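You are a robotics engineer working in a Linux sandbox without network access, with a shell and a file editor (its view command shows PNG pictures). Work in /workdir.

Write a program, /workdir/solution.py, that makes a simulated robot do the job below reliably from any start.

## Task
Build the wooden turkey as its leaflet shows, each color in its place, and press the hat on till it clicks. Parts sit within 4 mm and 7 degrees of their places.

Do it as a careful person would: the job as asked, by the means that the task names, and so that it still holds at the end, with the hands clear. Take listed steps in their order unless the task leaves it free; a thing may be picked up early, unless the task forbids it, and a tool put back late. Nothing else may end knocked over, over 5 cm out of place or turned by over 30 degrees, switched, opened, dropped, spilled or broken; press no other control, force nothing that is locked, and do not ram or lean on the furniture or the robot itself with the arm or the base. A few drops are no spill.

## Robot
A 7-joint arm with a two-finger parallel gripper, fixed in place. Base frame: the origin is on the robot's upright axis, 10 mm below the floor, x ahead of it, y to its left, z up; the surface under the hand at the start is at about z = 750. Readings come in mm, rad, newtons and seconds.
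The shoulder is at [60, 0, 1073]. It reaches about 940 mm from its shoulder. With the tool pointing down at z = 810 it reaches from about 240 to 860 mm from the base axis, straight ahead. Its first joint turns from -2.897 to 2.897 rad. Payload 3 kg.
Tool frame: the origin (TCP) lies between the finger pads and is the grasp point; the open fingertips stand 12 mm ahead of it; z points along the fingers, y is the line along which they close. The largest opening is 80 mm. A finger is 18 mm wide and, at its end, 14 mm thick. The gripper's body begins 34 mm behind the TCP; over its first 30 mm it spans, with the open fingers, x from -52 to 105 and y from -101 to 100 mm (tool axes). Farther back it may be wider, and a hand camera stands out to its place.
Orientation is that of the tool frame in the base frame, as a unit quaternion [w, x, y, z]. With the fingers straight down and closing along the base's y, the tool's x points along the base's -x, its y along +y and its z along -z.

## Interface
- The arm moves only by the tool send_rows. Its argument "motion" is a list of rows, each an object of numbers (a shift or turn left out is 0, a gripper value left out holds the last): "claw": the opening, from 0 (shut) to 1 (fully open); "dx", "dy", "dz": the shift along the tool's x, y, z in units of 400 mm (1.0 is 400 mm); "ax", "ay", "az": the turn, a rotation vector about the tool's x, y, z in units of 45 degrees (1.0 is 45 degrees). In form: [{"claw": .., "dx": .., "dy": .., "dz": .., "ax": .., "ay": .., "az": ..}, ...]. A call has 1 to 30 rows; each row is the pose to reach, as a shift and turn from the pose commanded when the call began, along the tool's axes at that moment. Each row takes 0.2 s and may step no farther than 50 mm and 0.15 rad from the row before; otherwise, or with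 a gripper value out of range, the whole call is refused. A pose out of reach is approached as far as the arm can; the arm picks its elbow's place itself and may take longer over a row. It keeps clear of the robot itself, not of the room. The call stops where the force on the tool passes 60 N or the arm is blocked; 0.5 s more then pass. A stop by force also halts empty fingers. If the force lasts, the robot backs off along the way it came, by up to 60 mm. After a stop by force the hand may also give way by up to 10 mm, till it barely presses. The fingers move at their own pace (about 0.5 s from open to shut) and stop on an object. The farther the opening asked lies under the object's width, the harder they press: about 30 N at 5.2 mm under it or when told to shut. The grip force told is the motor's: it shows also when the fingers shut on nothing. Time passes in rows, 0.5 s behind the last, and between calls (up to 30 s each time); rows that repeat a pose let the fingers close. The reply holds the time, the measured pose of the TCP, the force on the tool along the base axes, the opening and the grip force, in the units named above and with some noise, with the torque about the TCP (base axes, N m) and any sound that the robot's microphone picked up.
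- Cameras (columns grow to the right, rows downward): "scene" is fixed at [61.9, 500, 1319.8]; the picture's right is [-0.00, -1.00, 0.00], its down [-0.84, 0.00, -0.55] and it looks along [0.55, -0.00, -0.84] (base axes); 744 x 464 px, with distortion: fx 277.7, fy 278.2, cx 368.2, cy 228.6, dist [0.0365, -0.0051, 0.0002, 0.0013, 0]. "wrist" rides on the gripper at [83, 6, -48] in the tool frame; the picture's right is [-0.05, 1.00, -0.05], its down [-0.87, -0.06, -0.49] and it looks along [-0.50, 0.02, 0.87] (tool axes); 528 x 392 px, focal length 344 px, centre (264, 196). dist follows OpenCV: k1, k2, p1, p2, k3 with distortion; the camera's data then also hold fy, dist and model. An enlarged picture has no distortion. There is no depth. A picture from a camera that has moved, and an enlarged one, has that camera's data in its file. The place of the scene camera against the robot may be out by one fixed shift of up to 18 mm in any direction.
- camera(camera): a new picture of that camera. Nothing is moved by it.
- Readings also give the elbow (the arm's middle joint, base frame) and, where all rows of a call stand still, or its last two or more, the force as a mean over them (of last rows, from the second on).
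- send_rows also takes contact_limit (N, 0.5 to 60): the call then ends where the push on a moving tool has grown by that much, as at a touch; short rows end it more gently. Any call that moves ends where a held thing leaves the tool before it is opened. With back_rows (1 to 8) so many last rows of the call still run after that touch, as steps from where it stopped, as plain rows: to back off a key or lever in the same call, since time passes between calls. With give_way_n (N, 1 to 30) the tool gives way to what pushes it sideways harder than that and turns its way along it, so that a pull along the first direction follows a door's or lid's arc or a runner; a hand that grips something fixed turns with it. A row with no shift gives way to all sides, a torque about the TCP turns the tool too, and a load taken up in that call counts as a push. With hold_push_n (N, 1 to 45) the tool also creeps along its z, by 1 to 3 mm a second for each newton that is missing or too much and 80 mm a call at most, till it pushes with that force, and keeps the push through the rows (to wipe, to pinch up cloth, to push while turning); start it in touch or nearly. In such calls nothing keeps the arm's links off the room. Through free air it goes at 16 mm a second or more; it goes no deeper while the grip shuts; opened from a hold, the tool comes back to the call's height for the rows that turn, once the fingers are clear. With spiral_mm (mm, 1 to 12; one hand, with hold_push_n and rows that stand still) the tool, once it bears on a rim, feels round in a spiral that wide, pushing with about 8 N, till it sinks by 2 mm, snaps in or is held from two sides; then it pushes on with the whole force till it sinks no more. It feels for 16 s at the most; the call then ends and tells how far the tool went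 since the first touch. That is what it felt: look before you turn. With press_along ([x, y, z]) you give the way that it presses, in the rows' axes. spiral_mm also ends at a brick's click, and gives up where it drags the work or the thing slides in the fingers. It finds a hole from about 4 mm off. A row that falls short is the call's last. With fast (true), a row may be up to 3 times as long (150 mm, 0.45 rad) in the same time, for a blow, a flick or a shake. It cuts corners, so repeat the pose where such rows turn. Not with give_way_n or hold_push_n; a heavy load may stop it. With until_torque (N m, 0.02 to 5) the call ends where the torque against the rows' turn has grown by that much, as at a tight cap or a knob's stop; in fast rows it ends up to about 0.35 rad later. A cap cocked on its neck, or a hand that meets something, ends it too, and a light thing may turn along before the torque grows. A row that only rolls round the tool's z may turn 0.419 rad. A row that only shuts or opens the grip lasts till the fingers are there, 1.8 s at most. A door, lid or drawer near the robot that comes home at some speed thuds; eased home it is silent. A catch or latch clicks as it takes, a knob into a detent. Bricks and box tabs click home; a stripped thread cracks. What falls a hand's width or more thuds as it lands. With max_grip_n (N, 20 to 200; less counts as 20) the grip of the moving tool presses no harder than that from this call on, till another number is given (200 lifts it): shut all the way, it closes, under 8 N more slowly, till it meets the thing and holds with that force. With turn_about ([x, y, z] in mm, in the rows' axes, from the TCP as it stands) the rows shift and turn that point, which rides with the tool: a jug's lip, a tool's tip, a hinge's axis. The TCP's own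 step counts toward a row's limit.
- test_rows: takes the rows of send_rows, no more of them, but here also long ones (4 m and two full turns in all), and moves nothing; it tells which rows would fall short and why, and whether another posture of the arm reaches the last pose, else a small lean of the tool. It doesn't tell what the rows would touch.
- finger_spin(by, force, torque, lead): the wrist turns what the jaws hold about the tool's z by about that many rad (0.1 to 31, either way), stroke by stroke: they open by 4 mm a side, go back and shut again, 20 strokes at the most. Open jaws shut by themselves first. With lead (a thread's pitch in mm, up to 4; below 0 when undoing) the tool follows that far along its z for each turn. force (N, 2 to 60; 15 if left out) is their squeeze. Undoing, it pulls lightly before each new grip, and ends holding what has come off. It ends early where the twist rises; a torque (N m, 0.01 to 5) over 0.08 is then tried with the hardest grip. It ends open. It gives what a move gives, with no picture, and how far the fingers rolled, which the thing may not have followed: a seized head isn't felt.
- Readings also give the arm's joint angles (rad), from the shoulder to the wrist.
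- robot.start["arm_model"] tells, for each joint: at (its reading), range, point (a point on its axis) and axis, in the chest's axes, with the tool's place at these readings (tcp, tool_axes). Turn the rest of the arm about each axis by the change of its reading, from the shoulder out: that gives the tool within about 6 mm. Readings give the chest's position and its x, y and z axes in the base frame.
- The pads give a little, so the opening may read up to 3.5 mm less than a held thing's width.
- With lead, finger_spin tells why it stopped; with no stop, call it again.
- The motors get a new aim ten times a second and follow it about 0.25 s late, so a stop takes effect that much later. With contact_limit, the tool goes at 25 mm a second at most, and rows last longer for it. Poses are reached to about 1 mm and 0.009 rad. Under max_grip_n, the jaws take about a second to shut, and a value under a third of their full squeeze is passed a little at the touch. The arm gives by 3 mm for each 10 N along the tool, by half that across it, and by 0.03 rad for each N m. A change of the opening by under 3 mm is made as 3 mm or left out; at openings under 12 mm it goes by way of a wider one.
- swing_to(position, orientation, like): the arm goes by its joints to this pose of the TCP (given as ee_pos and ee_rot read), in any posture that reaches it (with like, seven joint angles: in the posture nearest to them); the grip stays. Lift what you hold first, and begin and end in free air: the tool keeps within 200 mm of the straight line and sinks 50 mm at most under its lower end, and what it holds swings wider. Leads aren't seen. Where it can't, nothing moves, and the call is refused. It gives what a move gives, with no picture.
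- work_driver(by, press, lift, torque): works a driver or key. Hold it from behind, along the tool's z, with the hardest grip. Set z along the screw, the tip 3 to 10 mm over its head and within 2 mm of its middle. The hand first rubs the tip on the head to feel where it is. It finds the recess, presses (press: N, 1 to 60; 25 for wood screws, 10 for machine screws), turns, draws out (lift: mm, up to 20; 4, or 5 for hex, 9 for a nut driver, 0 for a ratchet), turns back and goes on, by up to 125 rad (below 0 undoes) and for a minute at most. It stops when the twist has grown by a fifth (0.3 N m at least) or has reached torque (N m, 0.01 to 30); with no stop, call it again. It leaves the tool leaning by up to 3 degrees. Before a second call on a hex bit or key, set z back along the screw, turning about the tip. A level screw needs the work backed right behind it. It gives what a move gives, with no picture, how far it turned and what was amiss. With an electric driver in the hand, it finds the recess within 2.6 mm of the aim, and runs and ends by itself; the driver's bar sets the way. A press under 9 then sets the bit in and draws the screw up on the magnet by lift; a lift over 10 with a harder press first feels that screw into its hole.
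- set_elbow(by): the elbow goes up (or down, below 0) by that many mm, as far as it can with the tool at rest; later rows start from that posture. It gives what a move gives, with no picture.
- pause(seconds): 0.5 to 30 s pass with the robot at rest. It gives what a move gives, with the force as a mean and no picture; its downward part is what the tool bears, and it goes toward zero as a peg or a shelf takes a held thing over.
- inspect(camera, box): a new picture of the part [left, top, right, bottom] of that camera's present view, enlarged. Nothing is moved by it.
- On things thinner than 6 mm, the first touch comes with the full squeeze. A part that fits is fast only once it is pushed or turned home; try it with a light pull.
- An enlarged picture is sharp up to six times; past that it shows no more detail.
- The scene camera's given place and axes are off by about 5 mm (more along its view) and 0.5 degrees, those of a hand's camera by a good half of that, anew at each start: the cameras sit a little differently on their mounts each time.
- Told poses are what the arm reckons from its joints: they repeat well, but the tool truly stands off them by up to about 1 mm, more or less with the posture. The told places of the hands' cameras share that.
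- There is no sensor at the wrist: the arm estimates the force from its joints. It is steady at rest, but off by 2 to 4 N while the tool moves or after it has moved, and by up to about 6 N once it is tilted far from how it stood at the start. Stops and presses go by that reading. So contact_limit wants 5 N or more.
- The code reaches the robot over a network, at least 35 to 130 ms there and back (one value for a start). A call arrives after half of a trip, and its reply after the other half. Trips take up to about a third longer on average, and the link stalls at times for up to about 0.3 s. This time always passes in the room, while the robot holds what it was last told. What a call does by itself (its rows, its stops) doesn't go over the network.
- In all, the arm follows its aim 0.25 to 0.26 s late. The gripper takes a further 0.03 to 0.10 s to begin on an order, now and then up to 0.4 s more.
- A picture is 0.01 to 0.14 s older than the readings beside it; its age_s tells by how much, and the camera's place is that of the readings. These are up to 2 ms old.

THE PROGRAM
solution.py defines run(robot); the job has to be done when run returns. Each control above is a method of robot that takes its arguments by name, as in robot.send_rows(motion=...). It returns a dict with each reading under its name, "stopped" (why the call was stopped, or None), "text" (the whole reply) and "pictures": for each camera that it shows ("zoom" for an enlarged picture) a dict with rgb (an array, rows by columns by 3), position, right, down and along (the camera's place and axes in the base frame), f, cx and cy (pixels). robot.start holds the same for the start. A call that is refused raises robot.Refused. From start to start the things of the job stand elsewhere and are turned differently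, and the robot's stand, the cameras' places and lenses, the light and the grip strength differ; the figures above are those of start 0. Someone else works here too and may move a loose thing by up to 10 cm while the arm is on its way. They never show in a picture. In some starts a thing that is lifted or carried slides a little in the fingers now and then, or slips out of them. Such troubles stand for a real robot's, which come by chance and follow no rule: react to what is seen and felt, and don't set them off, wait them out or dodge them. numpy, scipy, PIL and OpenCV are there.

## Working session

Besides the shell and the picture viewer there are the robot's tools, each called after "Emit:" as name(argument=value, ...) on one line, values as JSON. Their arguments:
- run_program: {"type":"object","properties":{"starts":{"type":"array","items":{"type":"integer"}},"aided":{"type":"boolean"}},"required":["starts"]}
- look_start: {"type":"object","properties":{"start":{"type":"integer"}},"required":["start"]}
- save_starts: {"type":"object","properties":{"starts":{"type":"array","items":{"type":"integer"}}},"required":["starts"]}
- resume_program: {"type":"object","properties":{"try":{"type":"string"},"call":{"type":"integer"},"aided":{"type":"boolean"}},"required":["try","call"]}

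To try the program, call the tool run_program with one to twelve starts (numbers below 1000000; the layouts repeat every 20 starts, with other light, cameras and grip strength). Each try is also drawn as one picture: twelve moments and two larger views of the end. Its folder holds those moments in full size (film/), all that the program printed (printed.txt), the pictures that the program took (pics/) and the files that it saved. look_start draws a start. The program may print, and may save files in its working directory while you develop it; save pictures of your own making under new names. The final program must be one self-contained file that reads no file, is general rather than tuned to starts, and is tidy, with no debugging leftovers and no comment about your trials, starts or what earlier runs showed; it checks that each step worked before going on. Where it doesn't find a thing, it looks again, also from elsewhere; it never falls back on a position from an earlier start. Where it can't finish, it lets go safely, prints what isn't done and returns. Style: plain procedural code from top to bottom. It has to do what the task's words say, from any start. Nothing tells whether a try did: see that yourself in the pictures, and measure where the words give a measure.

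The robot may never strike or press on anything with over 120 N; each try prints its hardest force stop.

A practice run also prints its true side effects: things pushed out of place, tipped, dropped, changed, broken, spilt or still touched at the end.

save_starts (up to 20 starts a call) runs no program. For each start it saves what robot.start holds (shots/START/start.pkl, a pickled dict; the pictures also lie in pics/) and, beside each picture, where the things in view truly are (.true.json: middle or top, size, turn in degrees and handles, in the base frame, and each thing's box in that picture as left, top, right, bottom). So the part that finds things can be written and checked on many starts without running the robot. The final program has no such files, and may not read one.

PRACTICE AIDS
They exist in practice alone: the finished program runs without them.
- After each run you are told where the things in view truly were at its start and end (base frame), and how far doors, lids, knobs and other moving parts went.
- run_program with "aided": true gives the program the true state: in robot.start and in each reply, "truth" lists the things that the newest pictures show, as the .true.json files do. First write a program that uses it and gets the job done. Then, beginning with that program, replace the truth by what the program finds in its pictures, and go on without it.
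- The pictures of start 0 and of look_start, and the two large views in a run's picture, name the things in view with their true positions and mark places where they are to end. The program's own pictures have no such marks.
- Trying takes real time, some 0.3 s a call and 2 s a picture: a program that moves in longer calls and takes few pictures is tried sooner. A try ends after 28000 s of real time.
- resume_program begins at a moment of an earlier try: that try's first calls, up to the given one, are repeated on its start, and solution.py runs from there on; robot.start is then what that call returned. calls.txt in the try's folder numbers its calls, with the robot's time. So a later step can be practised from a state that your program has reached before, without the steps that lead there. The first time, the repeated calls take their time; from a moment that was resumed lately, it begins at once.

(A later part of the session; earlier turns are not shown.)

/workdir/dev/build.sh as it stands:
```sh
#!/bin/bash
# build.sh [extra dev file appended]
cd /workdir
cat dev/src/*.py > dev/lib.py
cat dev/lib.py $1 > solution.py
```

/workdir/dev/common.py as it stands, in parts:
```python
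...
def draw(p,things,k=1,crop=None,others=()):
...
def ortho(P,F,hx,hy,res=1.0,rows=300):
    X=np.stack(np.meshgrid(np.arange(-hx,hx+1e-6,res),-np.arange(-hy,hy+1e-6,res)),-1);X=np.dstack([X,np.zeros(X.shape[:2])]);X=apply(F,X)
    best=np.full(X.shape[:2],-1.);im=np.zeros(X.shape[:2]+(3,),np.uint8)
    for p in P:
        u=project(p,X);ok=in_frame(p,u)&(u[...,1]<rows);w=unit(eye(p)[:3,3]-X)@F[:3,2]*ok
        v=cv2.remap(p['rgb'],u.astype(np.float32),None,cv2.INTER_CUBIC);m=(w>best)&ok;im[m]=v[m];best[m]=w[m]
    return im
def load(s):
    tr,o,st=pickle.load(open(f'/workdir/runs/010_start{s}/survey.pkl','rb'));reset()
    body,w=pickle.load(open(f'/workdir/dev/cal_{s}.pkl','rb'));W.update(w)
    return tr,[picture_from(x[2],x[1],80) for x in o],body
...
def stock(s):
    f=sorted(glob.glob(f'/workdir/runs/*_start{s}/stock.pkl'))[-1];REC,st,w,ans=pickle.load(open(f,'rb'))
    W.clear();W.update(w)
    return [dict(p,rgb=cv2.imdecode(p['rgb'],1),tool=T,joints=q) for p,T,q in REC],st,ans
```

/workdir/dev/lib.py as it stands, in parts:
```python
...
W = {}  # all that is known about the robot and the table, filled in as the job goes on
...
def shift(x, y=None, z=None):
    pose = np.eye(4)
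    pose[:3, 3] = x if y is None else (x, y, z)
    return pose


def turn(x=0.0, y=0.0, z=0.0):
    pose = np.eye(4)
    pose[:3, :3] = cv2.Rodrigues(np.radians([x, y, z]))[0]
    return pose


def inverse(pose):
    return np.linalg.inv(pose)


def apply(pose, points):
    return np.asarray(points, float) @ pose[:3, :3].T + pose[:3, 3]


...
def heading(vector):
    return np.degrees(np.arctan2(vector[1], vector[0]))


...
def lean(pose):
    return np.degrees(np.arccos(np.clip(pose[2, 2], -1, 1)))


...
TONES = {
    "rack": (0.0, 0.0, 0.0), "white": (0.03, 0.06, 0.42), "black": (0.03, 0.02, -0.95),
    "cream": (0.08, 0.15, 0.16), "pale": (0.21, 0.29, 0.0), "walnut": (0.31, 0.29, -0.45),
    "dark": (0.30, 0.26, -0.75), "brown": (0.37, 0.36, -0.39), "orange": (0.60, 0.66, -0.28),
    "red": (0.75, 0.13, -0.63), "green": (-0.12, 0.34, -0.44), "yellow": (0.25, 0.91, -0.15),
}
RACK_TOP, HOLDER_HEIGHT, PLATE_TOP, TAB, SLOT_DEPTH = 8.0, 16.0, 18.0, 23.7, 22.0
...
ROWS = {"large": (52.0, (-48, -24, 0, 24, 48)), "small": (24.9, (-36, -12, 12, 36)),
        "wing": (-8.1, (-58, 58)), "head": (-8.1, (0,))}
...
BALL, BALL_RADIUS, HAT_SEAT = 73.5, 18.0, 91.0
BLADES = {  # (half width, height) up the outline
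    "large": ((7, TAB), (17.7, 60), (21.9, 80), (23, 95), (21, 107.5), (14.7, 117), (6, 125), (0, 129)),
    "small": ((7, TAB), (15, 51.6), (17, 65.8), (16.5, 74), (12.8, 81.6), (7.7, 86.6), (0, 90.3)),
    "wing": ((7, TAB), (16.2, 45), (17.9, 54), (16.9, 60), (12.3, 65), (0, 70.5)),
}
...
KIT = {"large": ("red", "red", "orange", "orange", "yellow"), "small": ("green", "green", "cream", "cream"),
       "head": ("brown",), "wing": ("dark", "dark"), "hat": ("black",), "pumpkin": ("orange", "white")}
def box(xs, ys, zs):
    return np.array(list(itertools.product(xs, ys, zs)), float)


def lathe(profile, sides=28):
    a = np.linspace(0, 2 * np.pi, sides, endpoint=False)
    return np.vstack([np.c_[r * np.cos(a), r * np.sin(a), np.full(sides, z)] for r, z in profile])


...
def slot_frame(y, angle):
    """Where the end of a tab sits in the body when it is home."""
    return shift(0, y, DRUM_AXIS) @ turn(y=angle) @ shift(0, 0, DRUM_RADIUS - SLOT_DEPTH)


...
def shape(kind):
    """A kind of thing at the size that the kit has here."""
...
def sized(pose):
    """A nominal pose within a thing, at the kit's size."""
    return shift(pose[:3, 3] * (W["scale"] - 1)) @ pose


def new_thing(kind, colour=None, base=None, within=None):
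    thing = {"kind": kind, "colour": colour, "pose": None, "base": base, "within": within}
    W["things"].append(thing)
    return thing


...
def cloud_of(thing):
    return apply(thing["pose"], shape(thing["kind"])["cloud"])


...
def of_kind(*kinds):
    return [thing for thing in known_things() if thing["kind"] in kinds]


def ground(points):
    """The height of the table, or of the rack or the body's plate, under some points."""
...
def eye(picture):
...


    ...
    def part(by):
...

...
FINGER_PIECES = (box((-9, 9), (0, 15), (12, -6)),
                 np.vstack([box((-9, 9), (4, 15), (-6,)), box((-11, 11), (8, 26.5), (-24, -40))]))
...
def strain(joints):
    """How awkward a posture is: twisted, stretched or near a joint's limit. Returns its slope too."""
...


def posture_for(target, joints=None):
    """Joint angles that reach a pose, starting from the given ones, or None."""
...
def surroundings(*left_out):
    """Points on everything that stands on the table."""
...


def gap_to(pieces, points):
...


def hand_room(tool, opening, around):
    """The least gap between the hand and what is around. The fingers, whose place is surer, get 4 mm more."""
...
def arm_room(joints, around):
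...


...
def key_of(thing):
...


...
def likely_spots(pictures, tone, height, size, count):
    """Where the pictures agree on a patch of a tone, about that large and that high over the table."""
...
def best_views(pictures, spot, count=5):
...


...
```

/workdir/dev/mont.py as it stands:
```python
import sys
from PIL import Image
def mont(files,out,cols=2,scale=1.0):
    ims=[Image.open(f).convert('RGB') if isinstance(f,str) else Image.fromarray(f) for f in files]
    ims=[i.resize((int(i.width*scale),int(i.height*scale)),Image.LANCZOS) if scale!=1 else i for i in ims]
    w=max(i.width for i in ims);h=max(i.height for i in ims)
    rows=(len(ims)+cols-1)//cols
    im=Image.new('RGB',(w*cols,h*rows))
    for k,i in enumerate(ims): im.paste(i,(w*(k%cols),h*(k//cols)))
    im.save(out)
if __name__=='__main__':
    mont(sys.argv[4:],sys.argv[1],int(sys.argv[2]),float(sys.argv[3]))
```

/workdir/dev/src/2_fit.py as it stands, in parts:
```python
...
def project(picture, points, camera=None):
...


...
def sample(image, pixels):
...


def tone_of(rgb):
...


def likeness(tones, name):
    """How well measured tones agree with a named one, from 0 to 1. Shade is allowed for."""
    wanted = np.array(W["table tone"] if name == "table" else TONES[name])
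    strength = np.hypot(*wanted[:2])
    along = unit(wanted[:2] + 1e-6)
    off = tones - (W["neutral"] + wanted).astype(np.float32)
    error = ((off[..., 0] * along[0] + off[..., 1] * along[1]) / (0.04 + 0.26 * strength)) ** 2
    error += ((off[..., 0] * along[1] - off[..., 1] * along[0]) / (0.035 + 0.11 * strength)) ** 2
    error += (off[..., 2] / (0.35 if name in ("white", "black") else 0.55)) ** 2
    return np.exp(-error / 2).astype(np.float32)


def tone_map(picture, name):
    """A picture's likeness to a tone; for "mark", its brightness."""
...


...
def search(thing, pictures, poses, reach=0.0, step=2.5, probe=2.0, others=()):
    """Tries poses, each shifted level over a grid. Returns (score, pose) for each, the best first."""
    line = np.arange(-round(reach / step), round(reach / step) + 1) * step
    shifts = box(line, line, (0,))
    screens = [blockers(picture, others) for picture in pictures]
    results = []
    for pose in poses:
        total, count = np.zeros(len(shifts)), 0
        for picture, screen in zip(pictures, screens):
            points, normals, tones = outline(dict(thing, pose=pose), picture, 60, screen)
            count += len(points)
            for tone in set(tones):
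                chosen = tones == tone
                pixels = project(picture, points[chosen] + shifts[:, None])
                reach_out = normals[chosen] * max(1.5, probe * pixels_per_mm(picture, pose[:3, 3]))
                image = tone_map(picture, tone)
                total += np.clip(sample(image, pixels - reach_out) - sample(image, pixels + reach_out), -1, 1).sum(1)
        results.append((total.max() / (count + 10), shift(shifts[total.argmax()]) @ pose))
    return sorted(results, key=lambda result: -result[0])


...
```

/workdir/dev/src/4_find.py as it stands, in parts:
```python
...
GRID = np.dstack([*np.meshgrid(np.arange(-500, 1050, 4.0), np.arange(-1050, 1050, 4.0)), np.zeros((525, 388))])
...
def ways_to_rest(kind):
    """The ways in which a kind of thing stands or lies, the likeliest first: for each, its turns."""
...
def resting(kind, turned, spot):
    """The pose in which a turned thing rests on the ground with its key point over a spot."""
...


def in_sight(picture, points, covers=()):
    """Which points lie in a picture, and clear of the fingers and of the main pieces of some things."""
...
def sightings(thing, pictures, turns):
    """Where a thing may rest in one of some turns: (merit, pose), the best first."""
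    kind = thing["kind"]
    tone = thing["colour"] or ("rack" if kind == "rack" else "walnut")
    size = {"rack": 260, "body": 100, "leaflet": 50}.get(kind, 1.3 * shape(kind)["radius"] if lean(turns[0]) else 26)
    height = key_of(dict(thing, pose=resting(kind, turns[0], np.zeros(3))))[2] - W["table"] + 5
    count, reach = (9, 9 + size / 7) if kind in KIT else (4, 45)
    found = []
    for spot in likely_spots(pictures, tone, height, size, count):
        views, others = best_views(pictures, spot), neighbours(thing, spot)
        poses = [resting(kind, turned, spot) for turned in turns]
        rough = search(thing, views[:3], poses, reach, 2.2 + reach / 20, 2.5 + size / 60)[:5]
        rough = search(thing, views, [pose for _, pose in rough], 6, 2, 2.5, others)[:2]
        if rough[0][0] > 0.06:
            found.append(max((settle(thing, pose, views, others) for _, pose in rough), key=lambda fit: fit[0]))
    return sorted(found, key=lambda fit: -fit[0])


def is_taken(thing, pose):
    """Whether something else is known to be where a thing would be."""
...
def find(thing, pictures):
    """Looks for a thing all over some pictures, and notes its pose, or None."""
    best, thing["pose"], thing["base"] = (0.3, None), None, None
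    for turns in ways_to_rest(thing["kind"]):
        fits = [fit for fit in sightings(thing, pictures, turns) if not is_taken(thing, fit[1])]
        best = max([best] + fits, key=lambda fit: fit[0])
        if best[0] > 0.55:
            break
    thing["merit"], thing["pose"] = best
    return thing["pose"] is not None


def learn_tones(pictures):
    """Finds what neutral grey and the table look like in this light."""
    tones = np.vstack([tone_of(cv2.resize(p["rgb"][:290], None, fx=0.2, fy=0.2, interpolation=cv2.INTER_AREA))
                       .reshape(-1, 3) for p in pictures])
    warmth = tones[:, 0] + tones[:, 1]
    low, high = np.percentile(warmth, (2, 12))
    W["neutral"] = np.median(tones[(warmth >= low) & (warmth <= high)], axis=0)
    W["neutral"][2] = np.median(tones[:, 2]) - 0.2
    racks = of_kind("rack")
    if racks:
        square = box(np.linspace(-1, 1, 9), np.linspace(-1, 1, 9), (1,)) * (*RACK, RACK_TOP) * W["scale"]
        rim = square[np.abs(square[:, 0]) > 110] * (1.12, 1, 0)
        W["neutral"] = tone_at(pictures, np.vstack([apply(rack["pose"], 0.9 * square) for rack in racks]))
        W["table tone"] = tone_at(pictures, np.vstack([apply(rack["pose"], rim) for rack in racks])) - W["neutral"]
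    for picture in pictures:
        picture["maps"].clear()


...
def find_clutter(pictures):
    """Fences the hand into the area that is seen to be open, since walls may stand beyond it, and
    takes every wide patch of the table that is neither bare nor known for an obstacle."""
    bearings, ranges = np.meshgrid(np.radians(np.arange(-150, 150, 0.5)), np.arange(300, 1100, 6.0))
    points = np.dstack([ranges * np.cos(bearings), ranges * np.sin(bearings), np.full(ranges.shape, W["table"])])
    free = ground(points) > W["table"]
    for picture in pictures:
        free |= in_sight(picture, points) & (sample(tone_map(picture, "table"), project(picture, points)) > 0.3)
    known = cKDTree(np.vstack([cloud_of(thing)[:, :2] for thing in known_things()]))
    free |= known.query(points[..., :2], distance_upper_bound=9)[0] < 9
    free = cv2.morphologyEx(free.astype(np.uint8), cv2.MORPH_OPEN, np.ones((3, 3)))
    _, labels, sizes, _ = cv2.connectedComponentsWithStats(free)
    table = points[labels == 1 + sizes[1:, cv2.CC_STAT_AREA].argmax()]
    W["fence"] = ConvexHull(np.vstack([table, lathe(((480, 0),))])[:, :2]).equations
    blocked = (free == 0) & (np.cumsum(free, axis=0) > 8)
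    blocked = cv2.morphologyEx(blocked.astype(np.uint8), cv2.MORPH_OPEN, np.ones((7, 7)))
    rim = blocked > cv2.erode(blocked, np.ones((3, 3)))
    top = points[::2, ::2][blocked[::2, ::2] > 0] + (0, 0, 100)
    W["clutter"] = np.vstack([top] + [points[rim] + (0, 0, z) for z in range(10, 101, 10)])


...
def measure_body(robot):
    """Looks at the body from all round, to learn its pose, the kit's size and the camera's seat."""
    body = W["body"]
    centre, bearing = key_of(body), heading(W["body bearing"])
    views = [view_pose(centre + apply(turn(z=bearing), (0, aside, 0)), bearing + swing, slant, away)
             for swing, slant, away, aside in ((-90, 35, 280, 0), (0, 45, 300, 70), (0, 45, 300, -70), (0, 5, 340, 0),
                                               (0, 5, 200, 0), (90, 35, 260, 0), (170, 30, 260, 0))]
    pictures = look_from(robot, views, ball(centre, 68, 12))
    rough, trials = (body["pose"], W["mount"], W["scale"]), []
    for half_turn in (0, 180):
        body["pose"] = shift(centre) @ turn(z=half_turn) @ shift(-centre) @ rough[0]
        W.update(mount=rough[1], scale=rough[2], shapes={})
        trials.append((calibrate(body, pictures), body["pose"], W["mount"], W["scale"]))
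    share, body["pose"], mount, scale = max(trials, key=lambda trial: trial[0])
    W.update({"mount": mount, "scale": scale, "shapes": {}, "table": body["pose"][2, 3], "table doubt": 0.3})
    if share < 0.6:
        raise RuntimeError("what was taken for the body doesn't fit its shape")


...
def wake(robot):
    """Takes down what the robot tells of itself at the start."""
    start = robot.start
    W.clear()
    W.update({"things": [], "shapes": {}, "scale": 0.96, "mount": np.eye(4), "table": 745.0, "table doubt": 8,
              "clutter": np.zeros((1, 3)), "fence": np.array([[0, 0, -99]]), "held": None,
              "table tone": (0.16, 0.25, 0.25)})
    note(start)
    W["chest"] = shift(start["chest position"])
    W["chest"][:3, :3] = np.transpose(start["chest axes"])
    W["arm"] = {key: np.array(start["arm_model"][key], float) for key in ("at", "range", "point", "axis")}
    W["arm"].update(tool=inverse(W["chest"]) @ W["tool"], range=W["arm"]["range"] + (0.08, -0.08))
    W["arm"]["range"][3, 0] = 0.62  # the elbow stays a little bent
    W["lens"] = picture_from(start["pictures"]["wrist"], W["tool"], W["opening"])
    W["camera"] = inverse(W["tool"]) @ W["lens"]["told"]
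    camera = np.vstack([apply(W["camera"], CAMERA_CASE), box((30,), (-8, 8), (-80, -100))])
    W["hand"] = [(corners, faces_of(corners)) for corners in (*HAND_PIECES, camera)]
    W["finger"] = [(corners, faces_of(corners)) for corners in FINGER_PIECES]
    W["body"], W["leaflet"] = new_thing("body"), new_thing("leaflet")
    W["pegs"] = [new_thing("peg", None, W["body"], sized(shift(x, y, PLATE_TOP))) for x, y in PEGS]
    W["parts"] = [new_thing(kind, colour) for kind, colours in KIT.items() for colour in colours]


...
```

View /workdir/view/a.png

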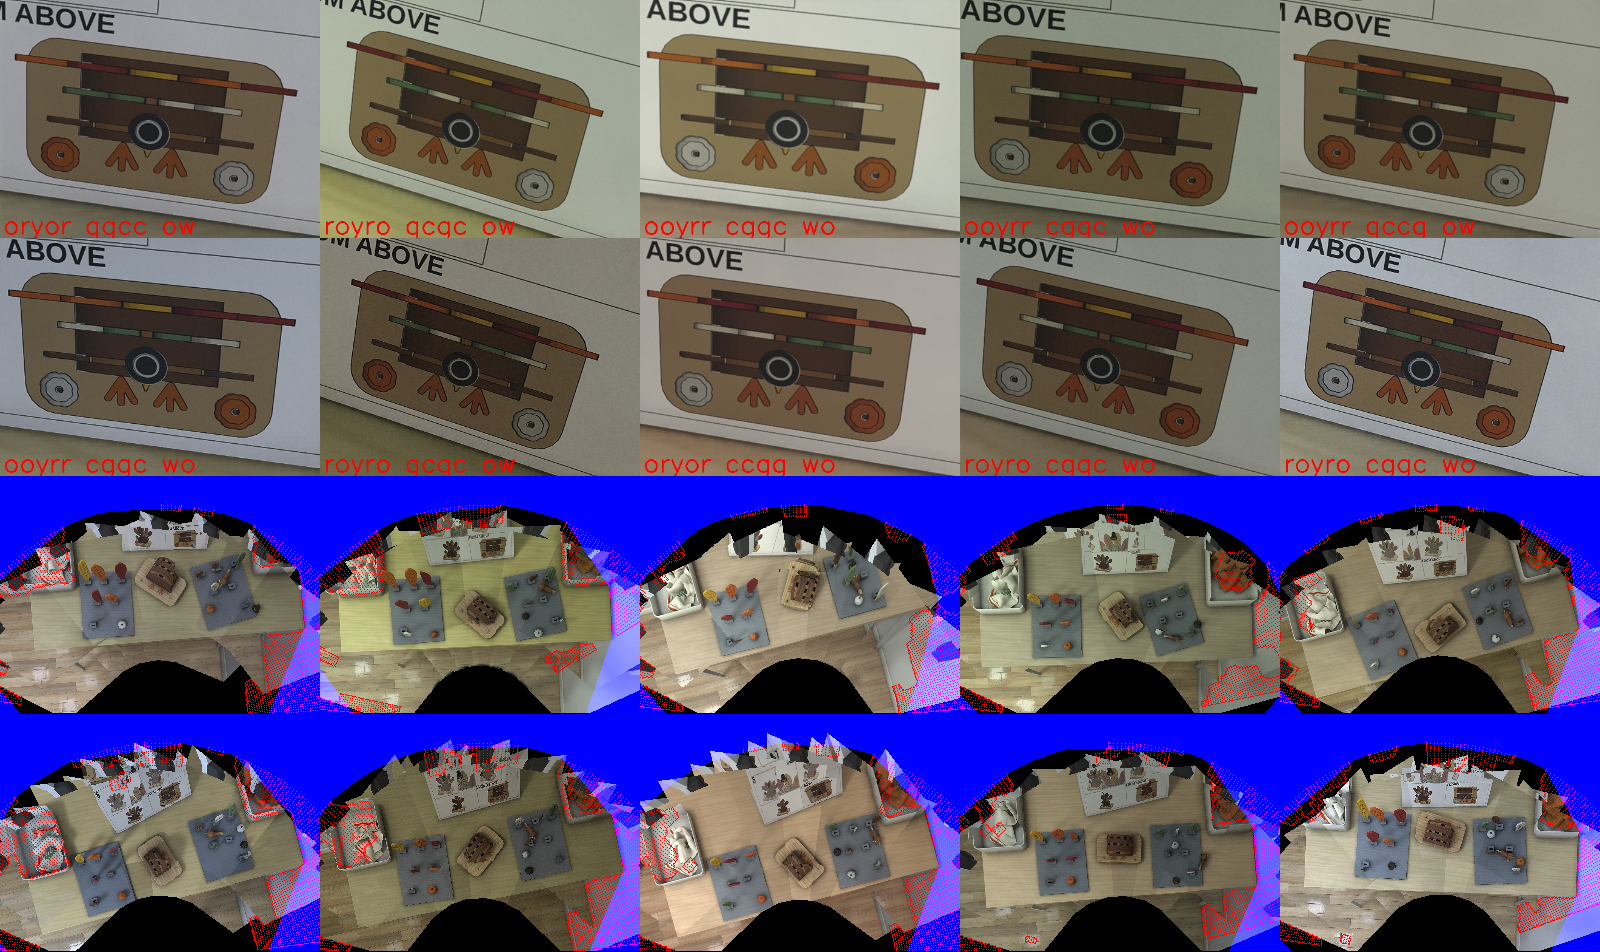

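```bash
cd /workdir && python3 - <<'E'
f='dev/src/4_find.py';s=open(f).read()
s=s.replace('''    free = ground(points) > W["table"]
    for picture in pictures:
        free |= in_sight(picture, points) & (sample(tone_map(picture, "table"), project(picture, points)) > 0.3)
''','''    bare = views = 0
    for picture in pictures:
        tones = tone_of(sample(cv2.blur(picture["rgb"], (5, 5)), project(picture, points)))
        seen = in_sight(picture, points, of_kind("leaflet", "body", *KIT))
        bare = bare + seen * (np.linalg.norm((tones - W["table tone"])[..., :2], axis=-1) < 0.065)
        views = views + seen
    free = (bare > 0.3 * views) | (ground(points) > W["table"])
''')
s=s.replace('''for rack in racks])) - W["neutral"]''','''for rack in racks]))''')
s=s.replace(''', "held": None,
              "table tone": (0.16, 0.25, 0.25)})''',''', "held": None})''')
s=s.replace('''    W["neutral"][2] = np.median(tones[:, 2]) - 0.2
''','''    W["table tone"] = np.median(tones, axis=0)
    W["neutral"][2] = W["table tone"][2] - 0.2
''')
s=s.replace('''((-90, 35, 280, 0), (0, 45, 300, 70), (0, 45, 300, -70), (0, 5, 340, 0),
                                               (0, 5, 200, 0), (90, 35, 260, 0), (170, 30, 260, 0))]''','''((-80, 35, 260, 0), (0, 38, 380, 150), (0, 25, 450, 0),
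                                               (0, 25, 190, 0), (0, 38, 380, -150), (80, 35, 260, 0), (170, 20, 230, 0))]''')
s=s.replace('''    for turns in ways_to_rest(thing["kind"]):
        fits = [fit for fit in sightings(thing, pictures, turns) if not is_taken(thing, fit[1])]
        best = max([best] + fits, key=lambda fit: fit[0])
''','''    for turns, weight in zip(ways_to_rest(thing["kind"]), (1, 0.9, 0.8)):
        fits = [(merit * weight, pose) for merit, pose in sightings(thing, pictures, turns)]
        best = max([best] + [fit for fit in fits if not is_taken(thing, fit[1])], key=lambda fit: fit[0])
''')
s=s.replace("if best[0] > 0.55:","if best[0] > 0.6:")
open(f,'w').write(s)
f='dev/src/2_fit.py';s=open(f).read()
s=s.replace('''np.array(W["table tone"] if name == "table" else TONES[name])''','np.array(TONES[name])')
s=s.replace('''            count += len(points)
''','''            trimmings = (tones != thing["colour"]).sum() if thing["colour"] else 0
            count += len(points) - 0.6 * trimmings
''')
open(f,'w').write(s)
E
dev/build.sh dev/stock.py; cat >> dev/common.py <<'E'
def survey_of(P):
    z=[abs(p['f']-W['lens']['f'])>1 for p in P];i=z.index(True);return [p for p,k in zip(P[i:],z[i:]) if not k]
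E
cat > dev/t_f3.py <<'E'
from common import *
im2=[]
for s in map(int,sys.argv[2:]):
    P,st,ans=stock(s);S=survey_of(P);tr=st['truth'];learn_tones(S)
    for p in W['parts']: p['pose']=None
    for p in W['parts']: find(p,S)
    print(s,[(p['kind'][:2],round(p['merit'],2).item(),round(lean(p['pose']))) for p in W['parts'] if p['kind'] not in BLADES or p['merit']<.55])
    find_clutter(S);pickle.dump((dict(W,shapes={}),ans),open(f'dev/w_{s}.pkl','wb'))
    F=shift(0,0,W['table'])@turn(z=heading(W['body bearing'])-90)@shift(0,650,0);im=ortho(S,F,798,590,5,340)
    for q in apply(inverse(F),W['clutter']): cv2.circle(im,(int(q[0]/5+160),int(118-q[1]/5)),0,(255,0,0))
    g=apply(F,np.dstack([*np.meshgrid(np.arange(320)*5-800,590-np.arange(237)*5),np.zeros((237,320))]));out=(g[...,:2]@W['fence'][:,:2].T+W['fence'][:,2]).max(2)>0;im[out,2]=255;im2.append(im)
mont(im2,sys.argv[1],5)
E
export OMP_NUM_THREADS=1 OPENBLAS_NUM_THREADS=1; (python3 dev/t_f3.py view/b.png 50 51 52 53 54 &  python3 dev/t_f3.py view/c.png 55 56 57 58 59; wait); python3 dev/mont.py view/a.png 1 1 view/b.png view/c.png
```

```text
55 [('he', 0.79, 82), ('ha', 0.66, 1), ('pu', 0.84, 0), ('pu', 0.77, 1)]
56 [('he', 0.75, 83), ('ha', 0.66, 0), ('pu', 0.78, 1), ('pu', 0.77, 1)]
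57 [('la', 0.53, 1), ('la', 0.51, 1), ('he', 0.78, 82), ('ha', 0.68, 1), ('pu', 0.57, 1), ('pu', 0.75, 0)]
58 [('he', 0.73, 93), ('ha', 0.72, 0), ('pu', 0.63, 1), ('pu', 0.73, 1)]
59 [('he', 0.91, 83), ('ha', 0.62, 0), ('pu', 0.77, 1), ('pu', 0.82, 1)]
50 [('he', 0.76, 82), ('ha', 0.4, 7), ('pu', 0.71, 2), ('pu', 0.71, 1)]
51 [('he', 0.85, 83), ('ha', 0.71, 1), ('pu', 0.53, 1), ('pu', 0.78, 1)]
52 [('he', 0.72, 82), ('ha', 0.66, 1), ('pu', 0.6, 1), ('pu', 0.76, 1)]
53 [('la', 0.52, 1), ('la', 0.46, 2), ('sm', 0.5, 1), ('he', 0.78, 83), ('ha', 0.57, 1), ('pu', 0.63, 1), ('pu', 0.78, 1)]
54 [('he', 0.84, 82), ('ha', 0.72, 0), ('pu', 0.8, 1), ('pu', 0.8, 1)]
```

View /workdir/view/a.png

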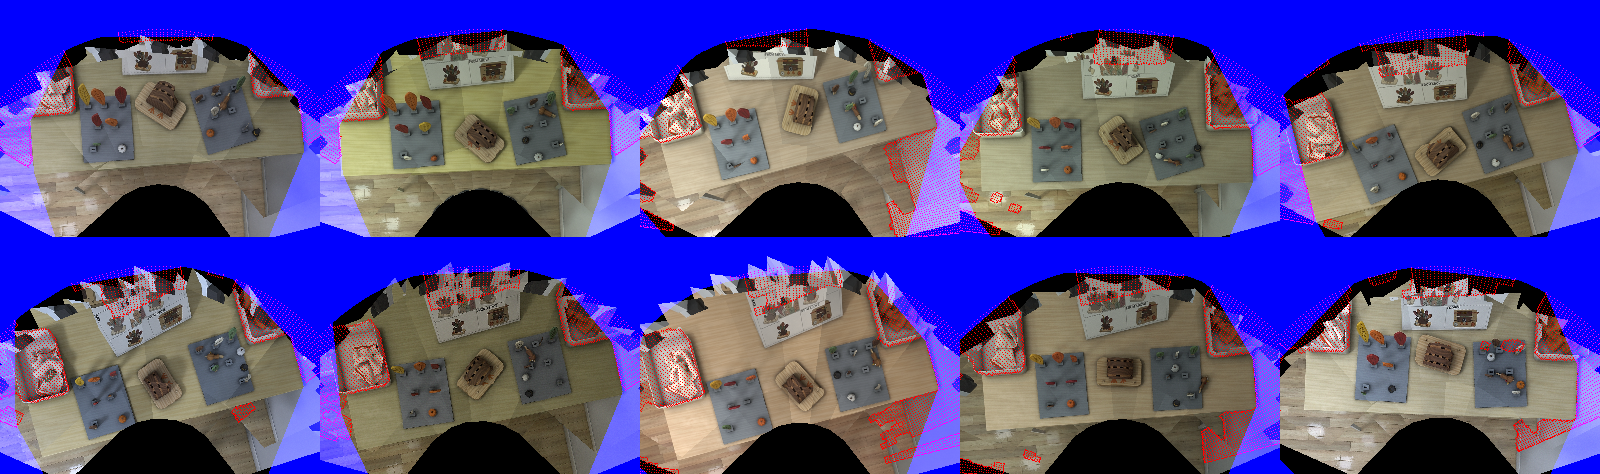

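```bash
cd /workdir && cat > dev/t_f4.py <<'E'
from common import *
for s in (59,55,57):
    P,st,ans=stock(s);S=survey_of(P);W['things']=[t for t in W['things'] if t['kind'] in('body','leaflet')];learn_tones(S);t=new_thing('rack')
    print(W['neutral'],likely_spots(S,'rack',12,260,4)[:,:2].tolist())
    f=sightings(t,S,ways_to_rest('rack')[0]);print([(round(m,2).item(),p[:2,3].round().tolist(),round(heading(p[:,0]))) for m,p in f])
    if s==59:
        t['pose']=f[1][1];mont([draw(p,[t]) for p in best_views(S,key_of(t))],'view/a.png',5,.6)
E
python3 dev/t_f4.py
```

```text
[-0.1  -0.12  4.71] [[232.0, 570.0], [556.0, 114.0]]
[(0.66, [258.0, 597.0], 126), (0.45, [571.0, 92.0], 132)]
[-0.11 -0.15  4.55] [[608.0, -118.0], [288.0, 386.0], [288.0, 978.0]]
[(0.67, [300.0, 400.0], 126), (0.54, [651.0, -99.0], 127), (0.17, [307.0, 1023.0], 122)]
[-0.03 -0.04  4.64] [[596.0, 54.0], [160.0, 454.0], [612.0, -478.0], [-24.0, 1046.0]]
[(0.64, [158.0, 468.0], 140), (0.49, [617.0, 71.0], 138)]
```

View /workdir/view/a.png

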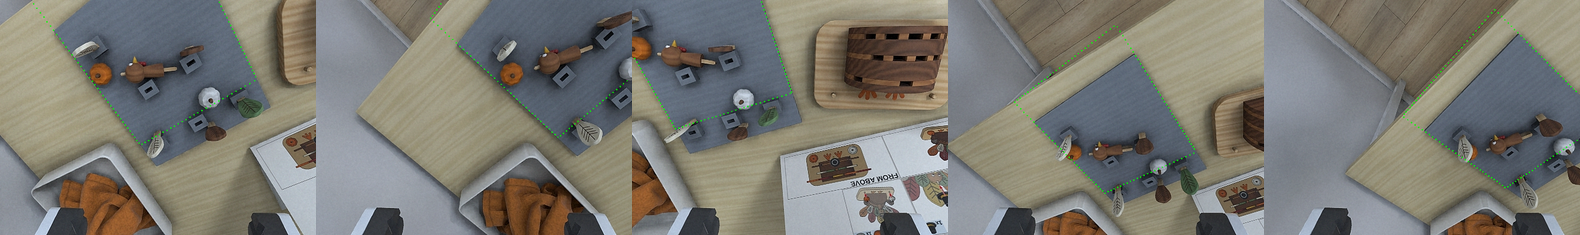

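```bash
cd /workdir && python3 - <<'E'
f='dev/src/4_find.py';s=open(f).read()
s=s.replace("if kind in KIT else (4, 45)","if kind in KIT else (4, 15 + size / 3)")
open(f,'w').write(s)
E
cat > dev/src/5_plan.py <<'E'

# ---------------------------------------------------------------- choosing grasps

HOVER = 60.0  # how far from a grasp or a place the hand pauses


def grasp_shapes(kind):
    """Ways to hold a kind of part, but for turns about its own axis: (cost, tool's pose in the part)."""
    def hold(height, turned, back):
        return shift(0, 0, height * W["scale"]) @ turned @ shift(0, 0, back) @ turn(y=180)

    if kind in BLADES:
        tip, widest = BLADES[kind][-1][1], max(BLADES[kind])[1]
        by_faces = [(cost + (a / 50) ** 2, hold(tip - 18, turn(y=a), back))
                    for a in range(-45, 46, 15) for cost, back in ((0, 5), (0.4, 14), (0.9, 18))]
        by_edges = [(1 + (a / 50) ** 2, hold(widest - abs(a) / 9, turn(y=a) @ turn(x=b) @ turn(z=90), 3))
                    for a in ((0, -23, 23, -34, 34) if kind == "wing" else (0,)) for b in range(-90, 91, 15)]
        return by_faces + by_edges
    if kind == "head":
        return [(0, hold(BALL, turn(y=a), 4)) for a in range(-90, 91, 10)]
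    if kind == "hat":
        by_crown = [((a / 60) ** 2, shift(0, 0, apply(turn(y=a), FINGER_PIECES[0])[:, 2].max()) @ hold(4.5, turn(y=a), 0))
                    for a in range(-90, 91, 15)]
        return by_crown + [(3, hold(1.5, turn(y=a), 3)) for a in range(135, 226, 15)]
    by_stem = [(2.5, hold(31, turn(y=a), 9 + abs(a) / 8)) for a in (-15, 0, 15)]
    return [(0, hold(13.5, turn(y=a), 4)) for a in range(-180, 180, 15)] + by_stem


def squared(part):
    """A part's pose as it will be between the fingers, which set right a slight lean."""
    pose = part["pose"]
    return shift(pose[:3, 3]) @ turn(z=heading(pose[:, 0])) if lean(pose) < 5 else pose


def tool_on(part, grasp):
    """The tool's pose for a grasp, lifted where the fingertips would meet the ground."""
    tool = squared(part) @ grasp
    tips = apply(tool, box((-9, 9), (-38, -20, 20, 38), (12,)))
    return shift(0, 0, np.clip((ground(tips) + 0.8 - tips[:, 2]).max(), 0, 12)) @ tool


def grasps(part):
    """The grasps that a part offers where it is: (cost, shape, tool's pose in the part, width), cheap first."""
    kind, pose, cloud = part["kind"], squared(part), shape(part["kind"])["cloud"]
    rolls = (0, 180)
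    if kind not in BLADES:
        rolls = range(0, 360, 20) if lean(pose) < 15 else heading(pose[2]) + np.array(rolls)
    found = []
    for (cost, grasp), roll in itertools.product(grasp_shapes(kind), rolls):
        grasp = turn(z=roll) @ grasp
        if (pose @ grasp)[2, 2] > -0.25:
            continue
        local = apply(inverse(tool_on(part, grasp)) @ pose, cloud)
        between = local[(np.abs(local[:, 0]) < 9) & (np.abs(local[:, 2] - 2) < 8.5), 1]
        if len(between) > 3 and gap_to(W["hand"], local) > 3:
            grasp = grasp @ shift(0, (between.min() + between.max()) / 2, 0)
            found.append((cost, grasp, inverse(pose) @ tool_on(part, grasp), np.ptp(between)))
    return sorted(found, key=lambda entry: entry[0])


def way_out(pose):
    """The way in which a part leaves a place: along its axis, or straight up where it lies."""
    return pose[:3, 2] if lean(pose) < 66 else np.array([0.0, 0.0, 1.0])


def stop_cost(tool, opening, out, around, known):
    """How good a pose is for taking or leaving a part. Returns a cost and the joints."""
    label = np.round(np.r_[tool[:3].ravel() * 20, opening / 4, out * 20]).astype(int).tobytes()
    if label not in known:
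        known[label] = (np.inf, None)
        hovers = [tool @ shift(0, 0, -HOVER), shift(out * HOVER) @ tool]
        room = hand_room(tool, opening, around)
        joints = posture_for(tool) if room > 0.5 else None
        if joints is None or arm_room(joints, around) < 5:
            return known[label]
        worst = strain(joints)[0]
        for hover in hovers:
            there = posture_for(hover, joints)
            worst = np.inf if there is None else max(worst, strain(there)[0])
            for pose in ((tool + hover) / 2, hover, shift(0, 0, 50) @ hover):
                room = min(room, hand_room(pose, opening, around))
        if room > 0.5:
            known[label] = (0.03 * max(0, 11 - room) ** 2 + 0.35 * worst + 1 + tool[2, 2], joints)
    return known[label]


def openings(width):
    """How wide the fingers are to be for coming over a part, and for letting it go."""
    return width + 17, width + 7


def best_move(part, places, around, known, limit=np.inf):
    """The best way to bring a part to one of some places (cost, base, pose in the base), or None."""
    best, held = None, part is W["held"]
    for cost, grasp, in_part, width in [(0, None, inverse(W["in hand"]), W["opening"])] if held else grasps(part):
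        if cost >= limit:
            break
        take = (0, None)
        if not held:
            take = stop_cost(squared(part) @ in_part, openings(width)[bool(part["base"])], way_out(part["pose"]),
                             around, known)
        for extra, base, within in places:
            if cost + take[0] + extra < limit:
                goal = base["pose"] @ within if base else within
                leave = stop_cost(goal @ in_part, openings(width)[1], way_out(goal if base else np.eye(4)), around, known)
                if cost + take[0] + extra + leave[0] < limit:
                    limit = cost + take[0] + extra + leave[0]
                    best = {"cost": limit, "part": part, "grasp": grasp, "width": width, "base": base,
                            "within": within, "take joints": take[1], "leave joints": leave[1]}
    return best


def free_spots(part, count=4):
    """Roomy, flat spots within easy reach."""
    spots = GRID[::5, ::5].reshape(-1, 3)
    spots = spots[np.abs(np.linalg.norm(spots, axis=1) - 570) < 130]
    rims = ground(spots[:, None] + lathe(((45, 0),), 8)) - W["table"]
    spots = spots[(np.abs(rims - RACK_TOP * W["scale"]) < 1).all(1)]
    tall = surroundings(part, *of_kind("rack")).data
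    room = cKDTree(tall[:, :2]).query(spots[:, :2])[0]
    chosen = []
    while len(chosen) < count and room.max(initial=0) > 32:
        chosen.append(spots[room.argmax()])
        room[np.linalg.norm(spots - chosen[-1], axis=1) < 110] = 0
    return chosen


def waiting_places(part):
    """Where a part can be left to be taken anew: places where it stands, and failing these, where it lies."""
    kind, spots = part["kind"], free_spots(part)
    if kind in ("hat", "pumpkin"):
        tips = [tip for tip in ((25, 60) if kind == "pumpkin" else (25, 112)) if tip < lean(part["pose"]) - 30]
        standing = [(0, None, resting(kind, turn(z=a), spot)) for spot in spots for a in range(0, 360, 40)]
        lying = [(tip / 15, None, resting(kind, turn(z=a) @ turn(x=tip) @ turn(z=roll - heading(part["pose"][2])), spot))
                 for spot in spots for a in range(0, 360, 40) for tip in tips for roll in (90,)]
        return standing, lying
    loose = cKDTree(np.vstack([cloud_of(other) for other in of_kind(*KIT) if other is not part] + [W["clutter"]]))
    standing = [(0, holder, turn(z=a)) for holder in of_kind("holder") for a in (0, 180)
                if loose.query(cloud_of(dict(part, pose=holder["pose"] @ turn(z=a))))[0].min() > 7]
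    lying = [(0, None, resting(kind, turn(z=heading(spot) + a - heading(part["pose"][:, 2])) @ part["pose"], spot))
             for spot in spots for a in (135, 180, 225) if lean(part["pose"]) > 60]
    return standing, lying


def plan_for(part, base, within, direct=False):
    """The next move for a part on its way to its place, or None."""
    step = {"head": 360, "hat": 20, "pumpkin": 20}.get(part["kind"], 180)
    places = [(0, base, within @ turn(z=a)) for a in range(0, 360, step)]
    around, known = surroundings(part), {}
    best = best_move(part, places, around, known)
    if direct or best and best["cost"] < 6:
        return best
    standing, lying = waiting_places(part)
    detours = []
    for _, stand, pose in standing:
        onward = best_move(dict(part, pose=stand["pose"] @ pose if stand else pose, base=None), places, around, known)
        if onward:
            detours.append((onward["cost"] + 1, stand, pose))
    detour = best_move(part, detours, around, known, best["cost"] if best else np.inf)
    return detour or best or best_move(part, lying, around, known)


def leaflet_steps(colours):
    """The steps of the leaflet in their order; each lists its places as (kind, colour, base, pose in the base)."""
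    steps, head = [], next(part for part in W["parts"] if part["kind"] == "head")
    for kind in ("large", "small", "wing", "head"):
        y, angles = ROWS[kind]
        places = sorted(zip(angles, colours.get(kind, KIT[kind])), key=lambda place: -abs(place[0]))
        steps.append([(kind, colour, W["body"], sized(slot_frame(y, angle))) for angle, colour in places])
    steps.append([("hat", "black", head, sized(shift(0, 0, HAT_SEAT)))])
    steps.append([("pumpkin", colour, peg, np.eye(4)) for colour, peg in zip(colours["pumpkin"], W["pegs"])])
    return steps

E
dev/build.sh dev/stock.py; cat > dev/t_plan.py <<'E'
from common import *
for s in map(int,sys.argv[1:]):
    w,ans=pickle.load(open(f'dev/w_{s}.pkl','rb'));W.clear();W.update(w);t0=time.time();out=''
    if s==59: continue
    for step in leaflet_steps(ans):
        for kind,col,base,within in step:
            for k in range(3):
                ps=[plan_for(p,base,within,True) for p in W['parts'] if p['kind']==kind and p['colour']==col and not p['base']];ps=[p for p in ps if p and p['cost']<6]
                if not ps: ps=[plan_for(p,base,within) for p in W['parts'] if p['kind']==kind and p['colour']==col and not p['base']];ps=[p for p in ps if p]
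                if not ps:
                    out+=f' {kind[:2]}:FAIL';p=[p for p in W['parts'] if p['kind']==kind and p['colour']==col and not p['base']][0];p.update(base=base,within=within);break
                m=min(ps,key=lambda m:m['cost']);p=m['part'];T=tool_on(p,m['grasp']);G=inverse(squared(p))@T
                goal=m['base']['pose']@m['within'] if m['base'] else m['within']
                out+=f" {kind[:2]}{'' if m['base'] is base else '*'}:{m['cost']:.1f}"+(f"({180-lean(T):.0f},{180-lean(goal@G):.0f},{hand_room(goal@G,m['width']+7,surroundings(p)):.0f})" if kind not in('large','small') or m['cost']>4 else '')
                p['pose']=goal
                if m['base'] is base: p.update(base=base,within=m['within']);break
    print(s,out,round(time.time()-t0))
E
export OMP_NUM_THREADS=1 OPENBLAS_NUM_THREADS=1; (python3 dev/t_plan.py 50 51 52 53 54 &  python3 dev/t_plan.py 55 56 57 58; wait)
```

```text
55  la:2.2 la:0.3 la:0.8 la:0.1 la:0.0 sm:1.9 sm:1.3 sm:2.8 sm:2.5 wi:2.2(49,54,10) wi:1.6(27,38,11) he*:2.5(12,70,28) he:0.0(0,0,11) ha:0.8(15,15,11) pu:2.8(15,15,9) pu:2.7(45,45,6) 61
56  la:0.8 la:0.3 la:0.2 la:0.1 la:0.0 sm:2.5 sm:1.7 sm:2.5 sm:2.5 wi:3.1(27,38,10) wi:1.6(27,38,10) he*:3.1(23,60,23) he:0.3(20,20,13) ha:0.7(0,0,11) pu:3.7(45,45,5) pu:3.2(15,15,7) 62
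57  la:2.1 la:0.3 la:0.7 la:0.1 la:0.0 sm:1.7 sm:1.3 sm:2.5 sm:2.3 wi:2.0(30,63,11) wi:1.9(27,38,10) he*:3.5(22,60,36) he:0.1(0,0,9) ha:0.7(0,0,11) pu:2.8(45,45,5) pu:2.7(45,45,6) 74
58  la:0.4 la:0.4 la:0.4 la:0.2 la:0.0 sm:1.5 sm:2.5 sm:2.6 sm:2.6 wi:1.8(27,38,11) wi:2.2(27,38,10) he*:4.0(33,60,6) he:0.0(0,0,11) ha:0.5(0,0,11) pu:2.7(15,15,10) pu:2.8(15,15,10) 68
50  la:3.6 la:0.5 la:0.2 la:0.2 la:0.0 sm:1.6 sm:1.8 sm*:3.7 sm:2.5 sm:2.5 wi:2.7(27,38,10) wi*:3.2(15,15,27) wi:2.0(27,38,10) he:FAIL ha:0.4(22,15,11) pu:3.1(45,45,5) pu:3.2(15,15,7) 74
51  la:0.3 la:0.7 la:0.1 la:0.2 la:0.0 sm:1.3 sm:3.1 sm:2.5 sm:2.5 wi:1.6(15,59,14) wi:2.6(30,88,10) he:FAIL ha:0.7(0,0,11) pu:3.1(45,45,5) pu:3.9(15,15,6) 55
52  la:2.2 la:0.7 la:0.2 la:0.1 la:0.0 sm:FAIL sm*:4.1(30,30,25) sm:1.8 sm:2.5 sm:2.9 wi:FAIL wi:2.2(37,45,10) he:FAIL ha:1.1(15,15,11) pu:FAIL pu:2.4(45,45,6) 132
53  la:0.3 la:0.9 la:0.1 la:0.2 la:0.0 sm:1.3 sm:3.5 sm:2.6 sm:2.6 wi:1.7(15,59,12) wi:3.0(30,88,9) he*:2.0(33,50,20) he:0.0(0,0,16) ha:0.2(15,15,11) pu:2.7(15,15,10) pu:3.3(45,45,5) 66
54  la:0.3 la:1.4 la:0.1 la:0.8 la:0.1 sm:1.3 sm:1.5 sm:2.3 sm:2.8 wi:2.2(49,55,12) wi:2.0(27,38,10) he*:2.0(32,50,11) he:0.0(10,10,12) ha:0.6(15,15,12) pu:2.8(45,45,5) pu:2.7(45,45,5) 68
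```

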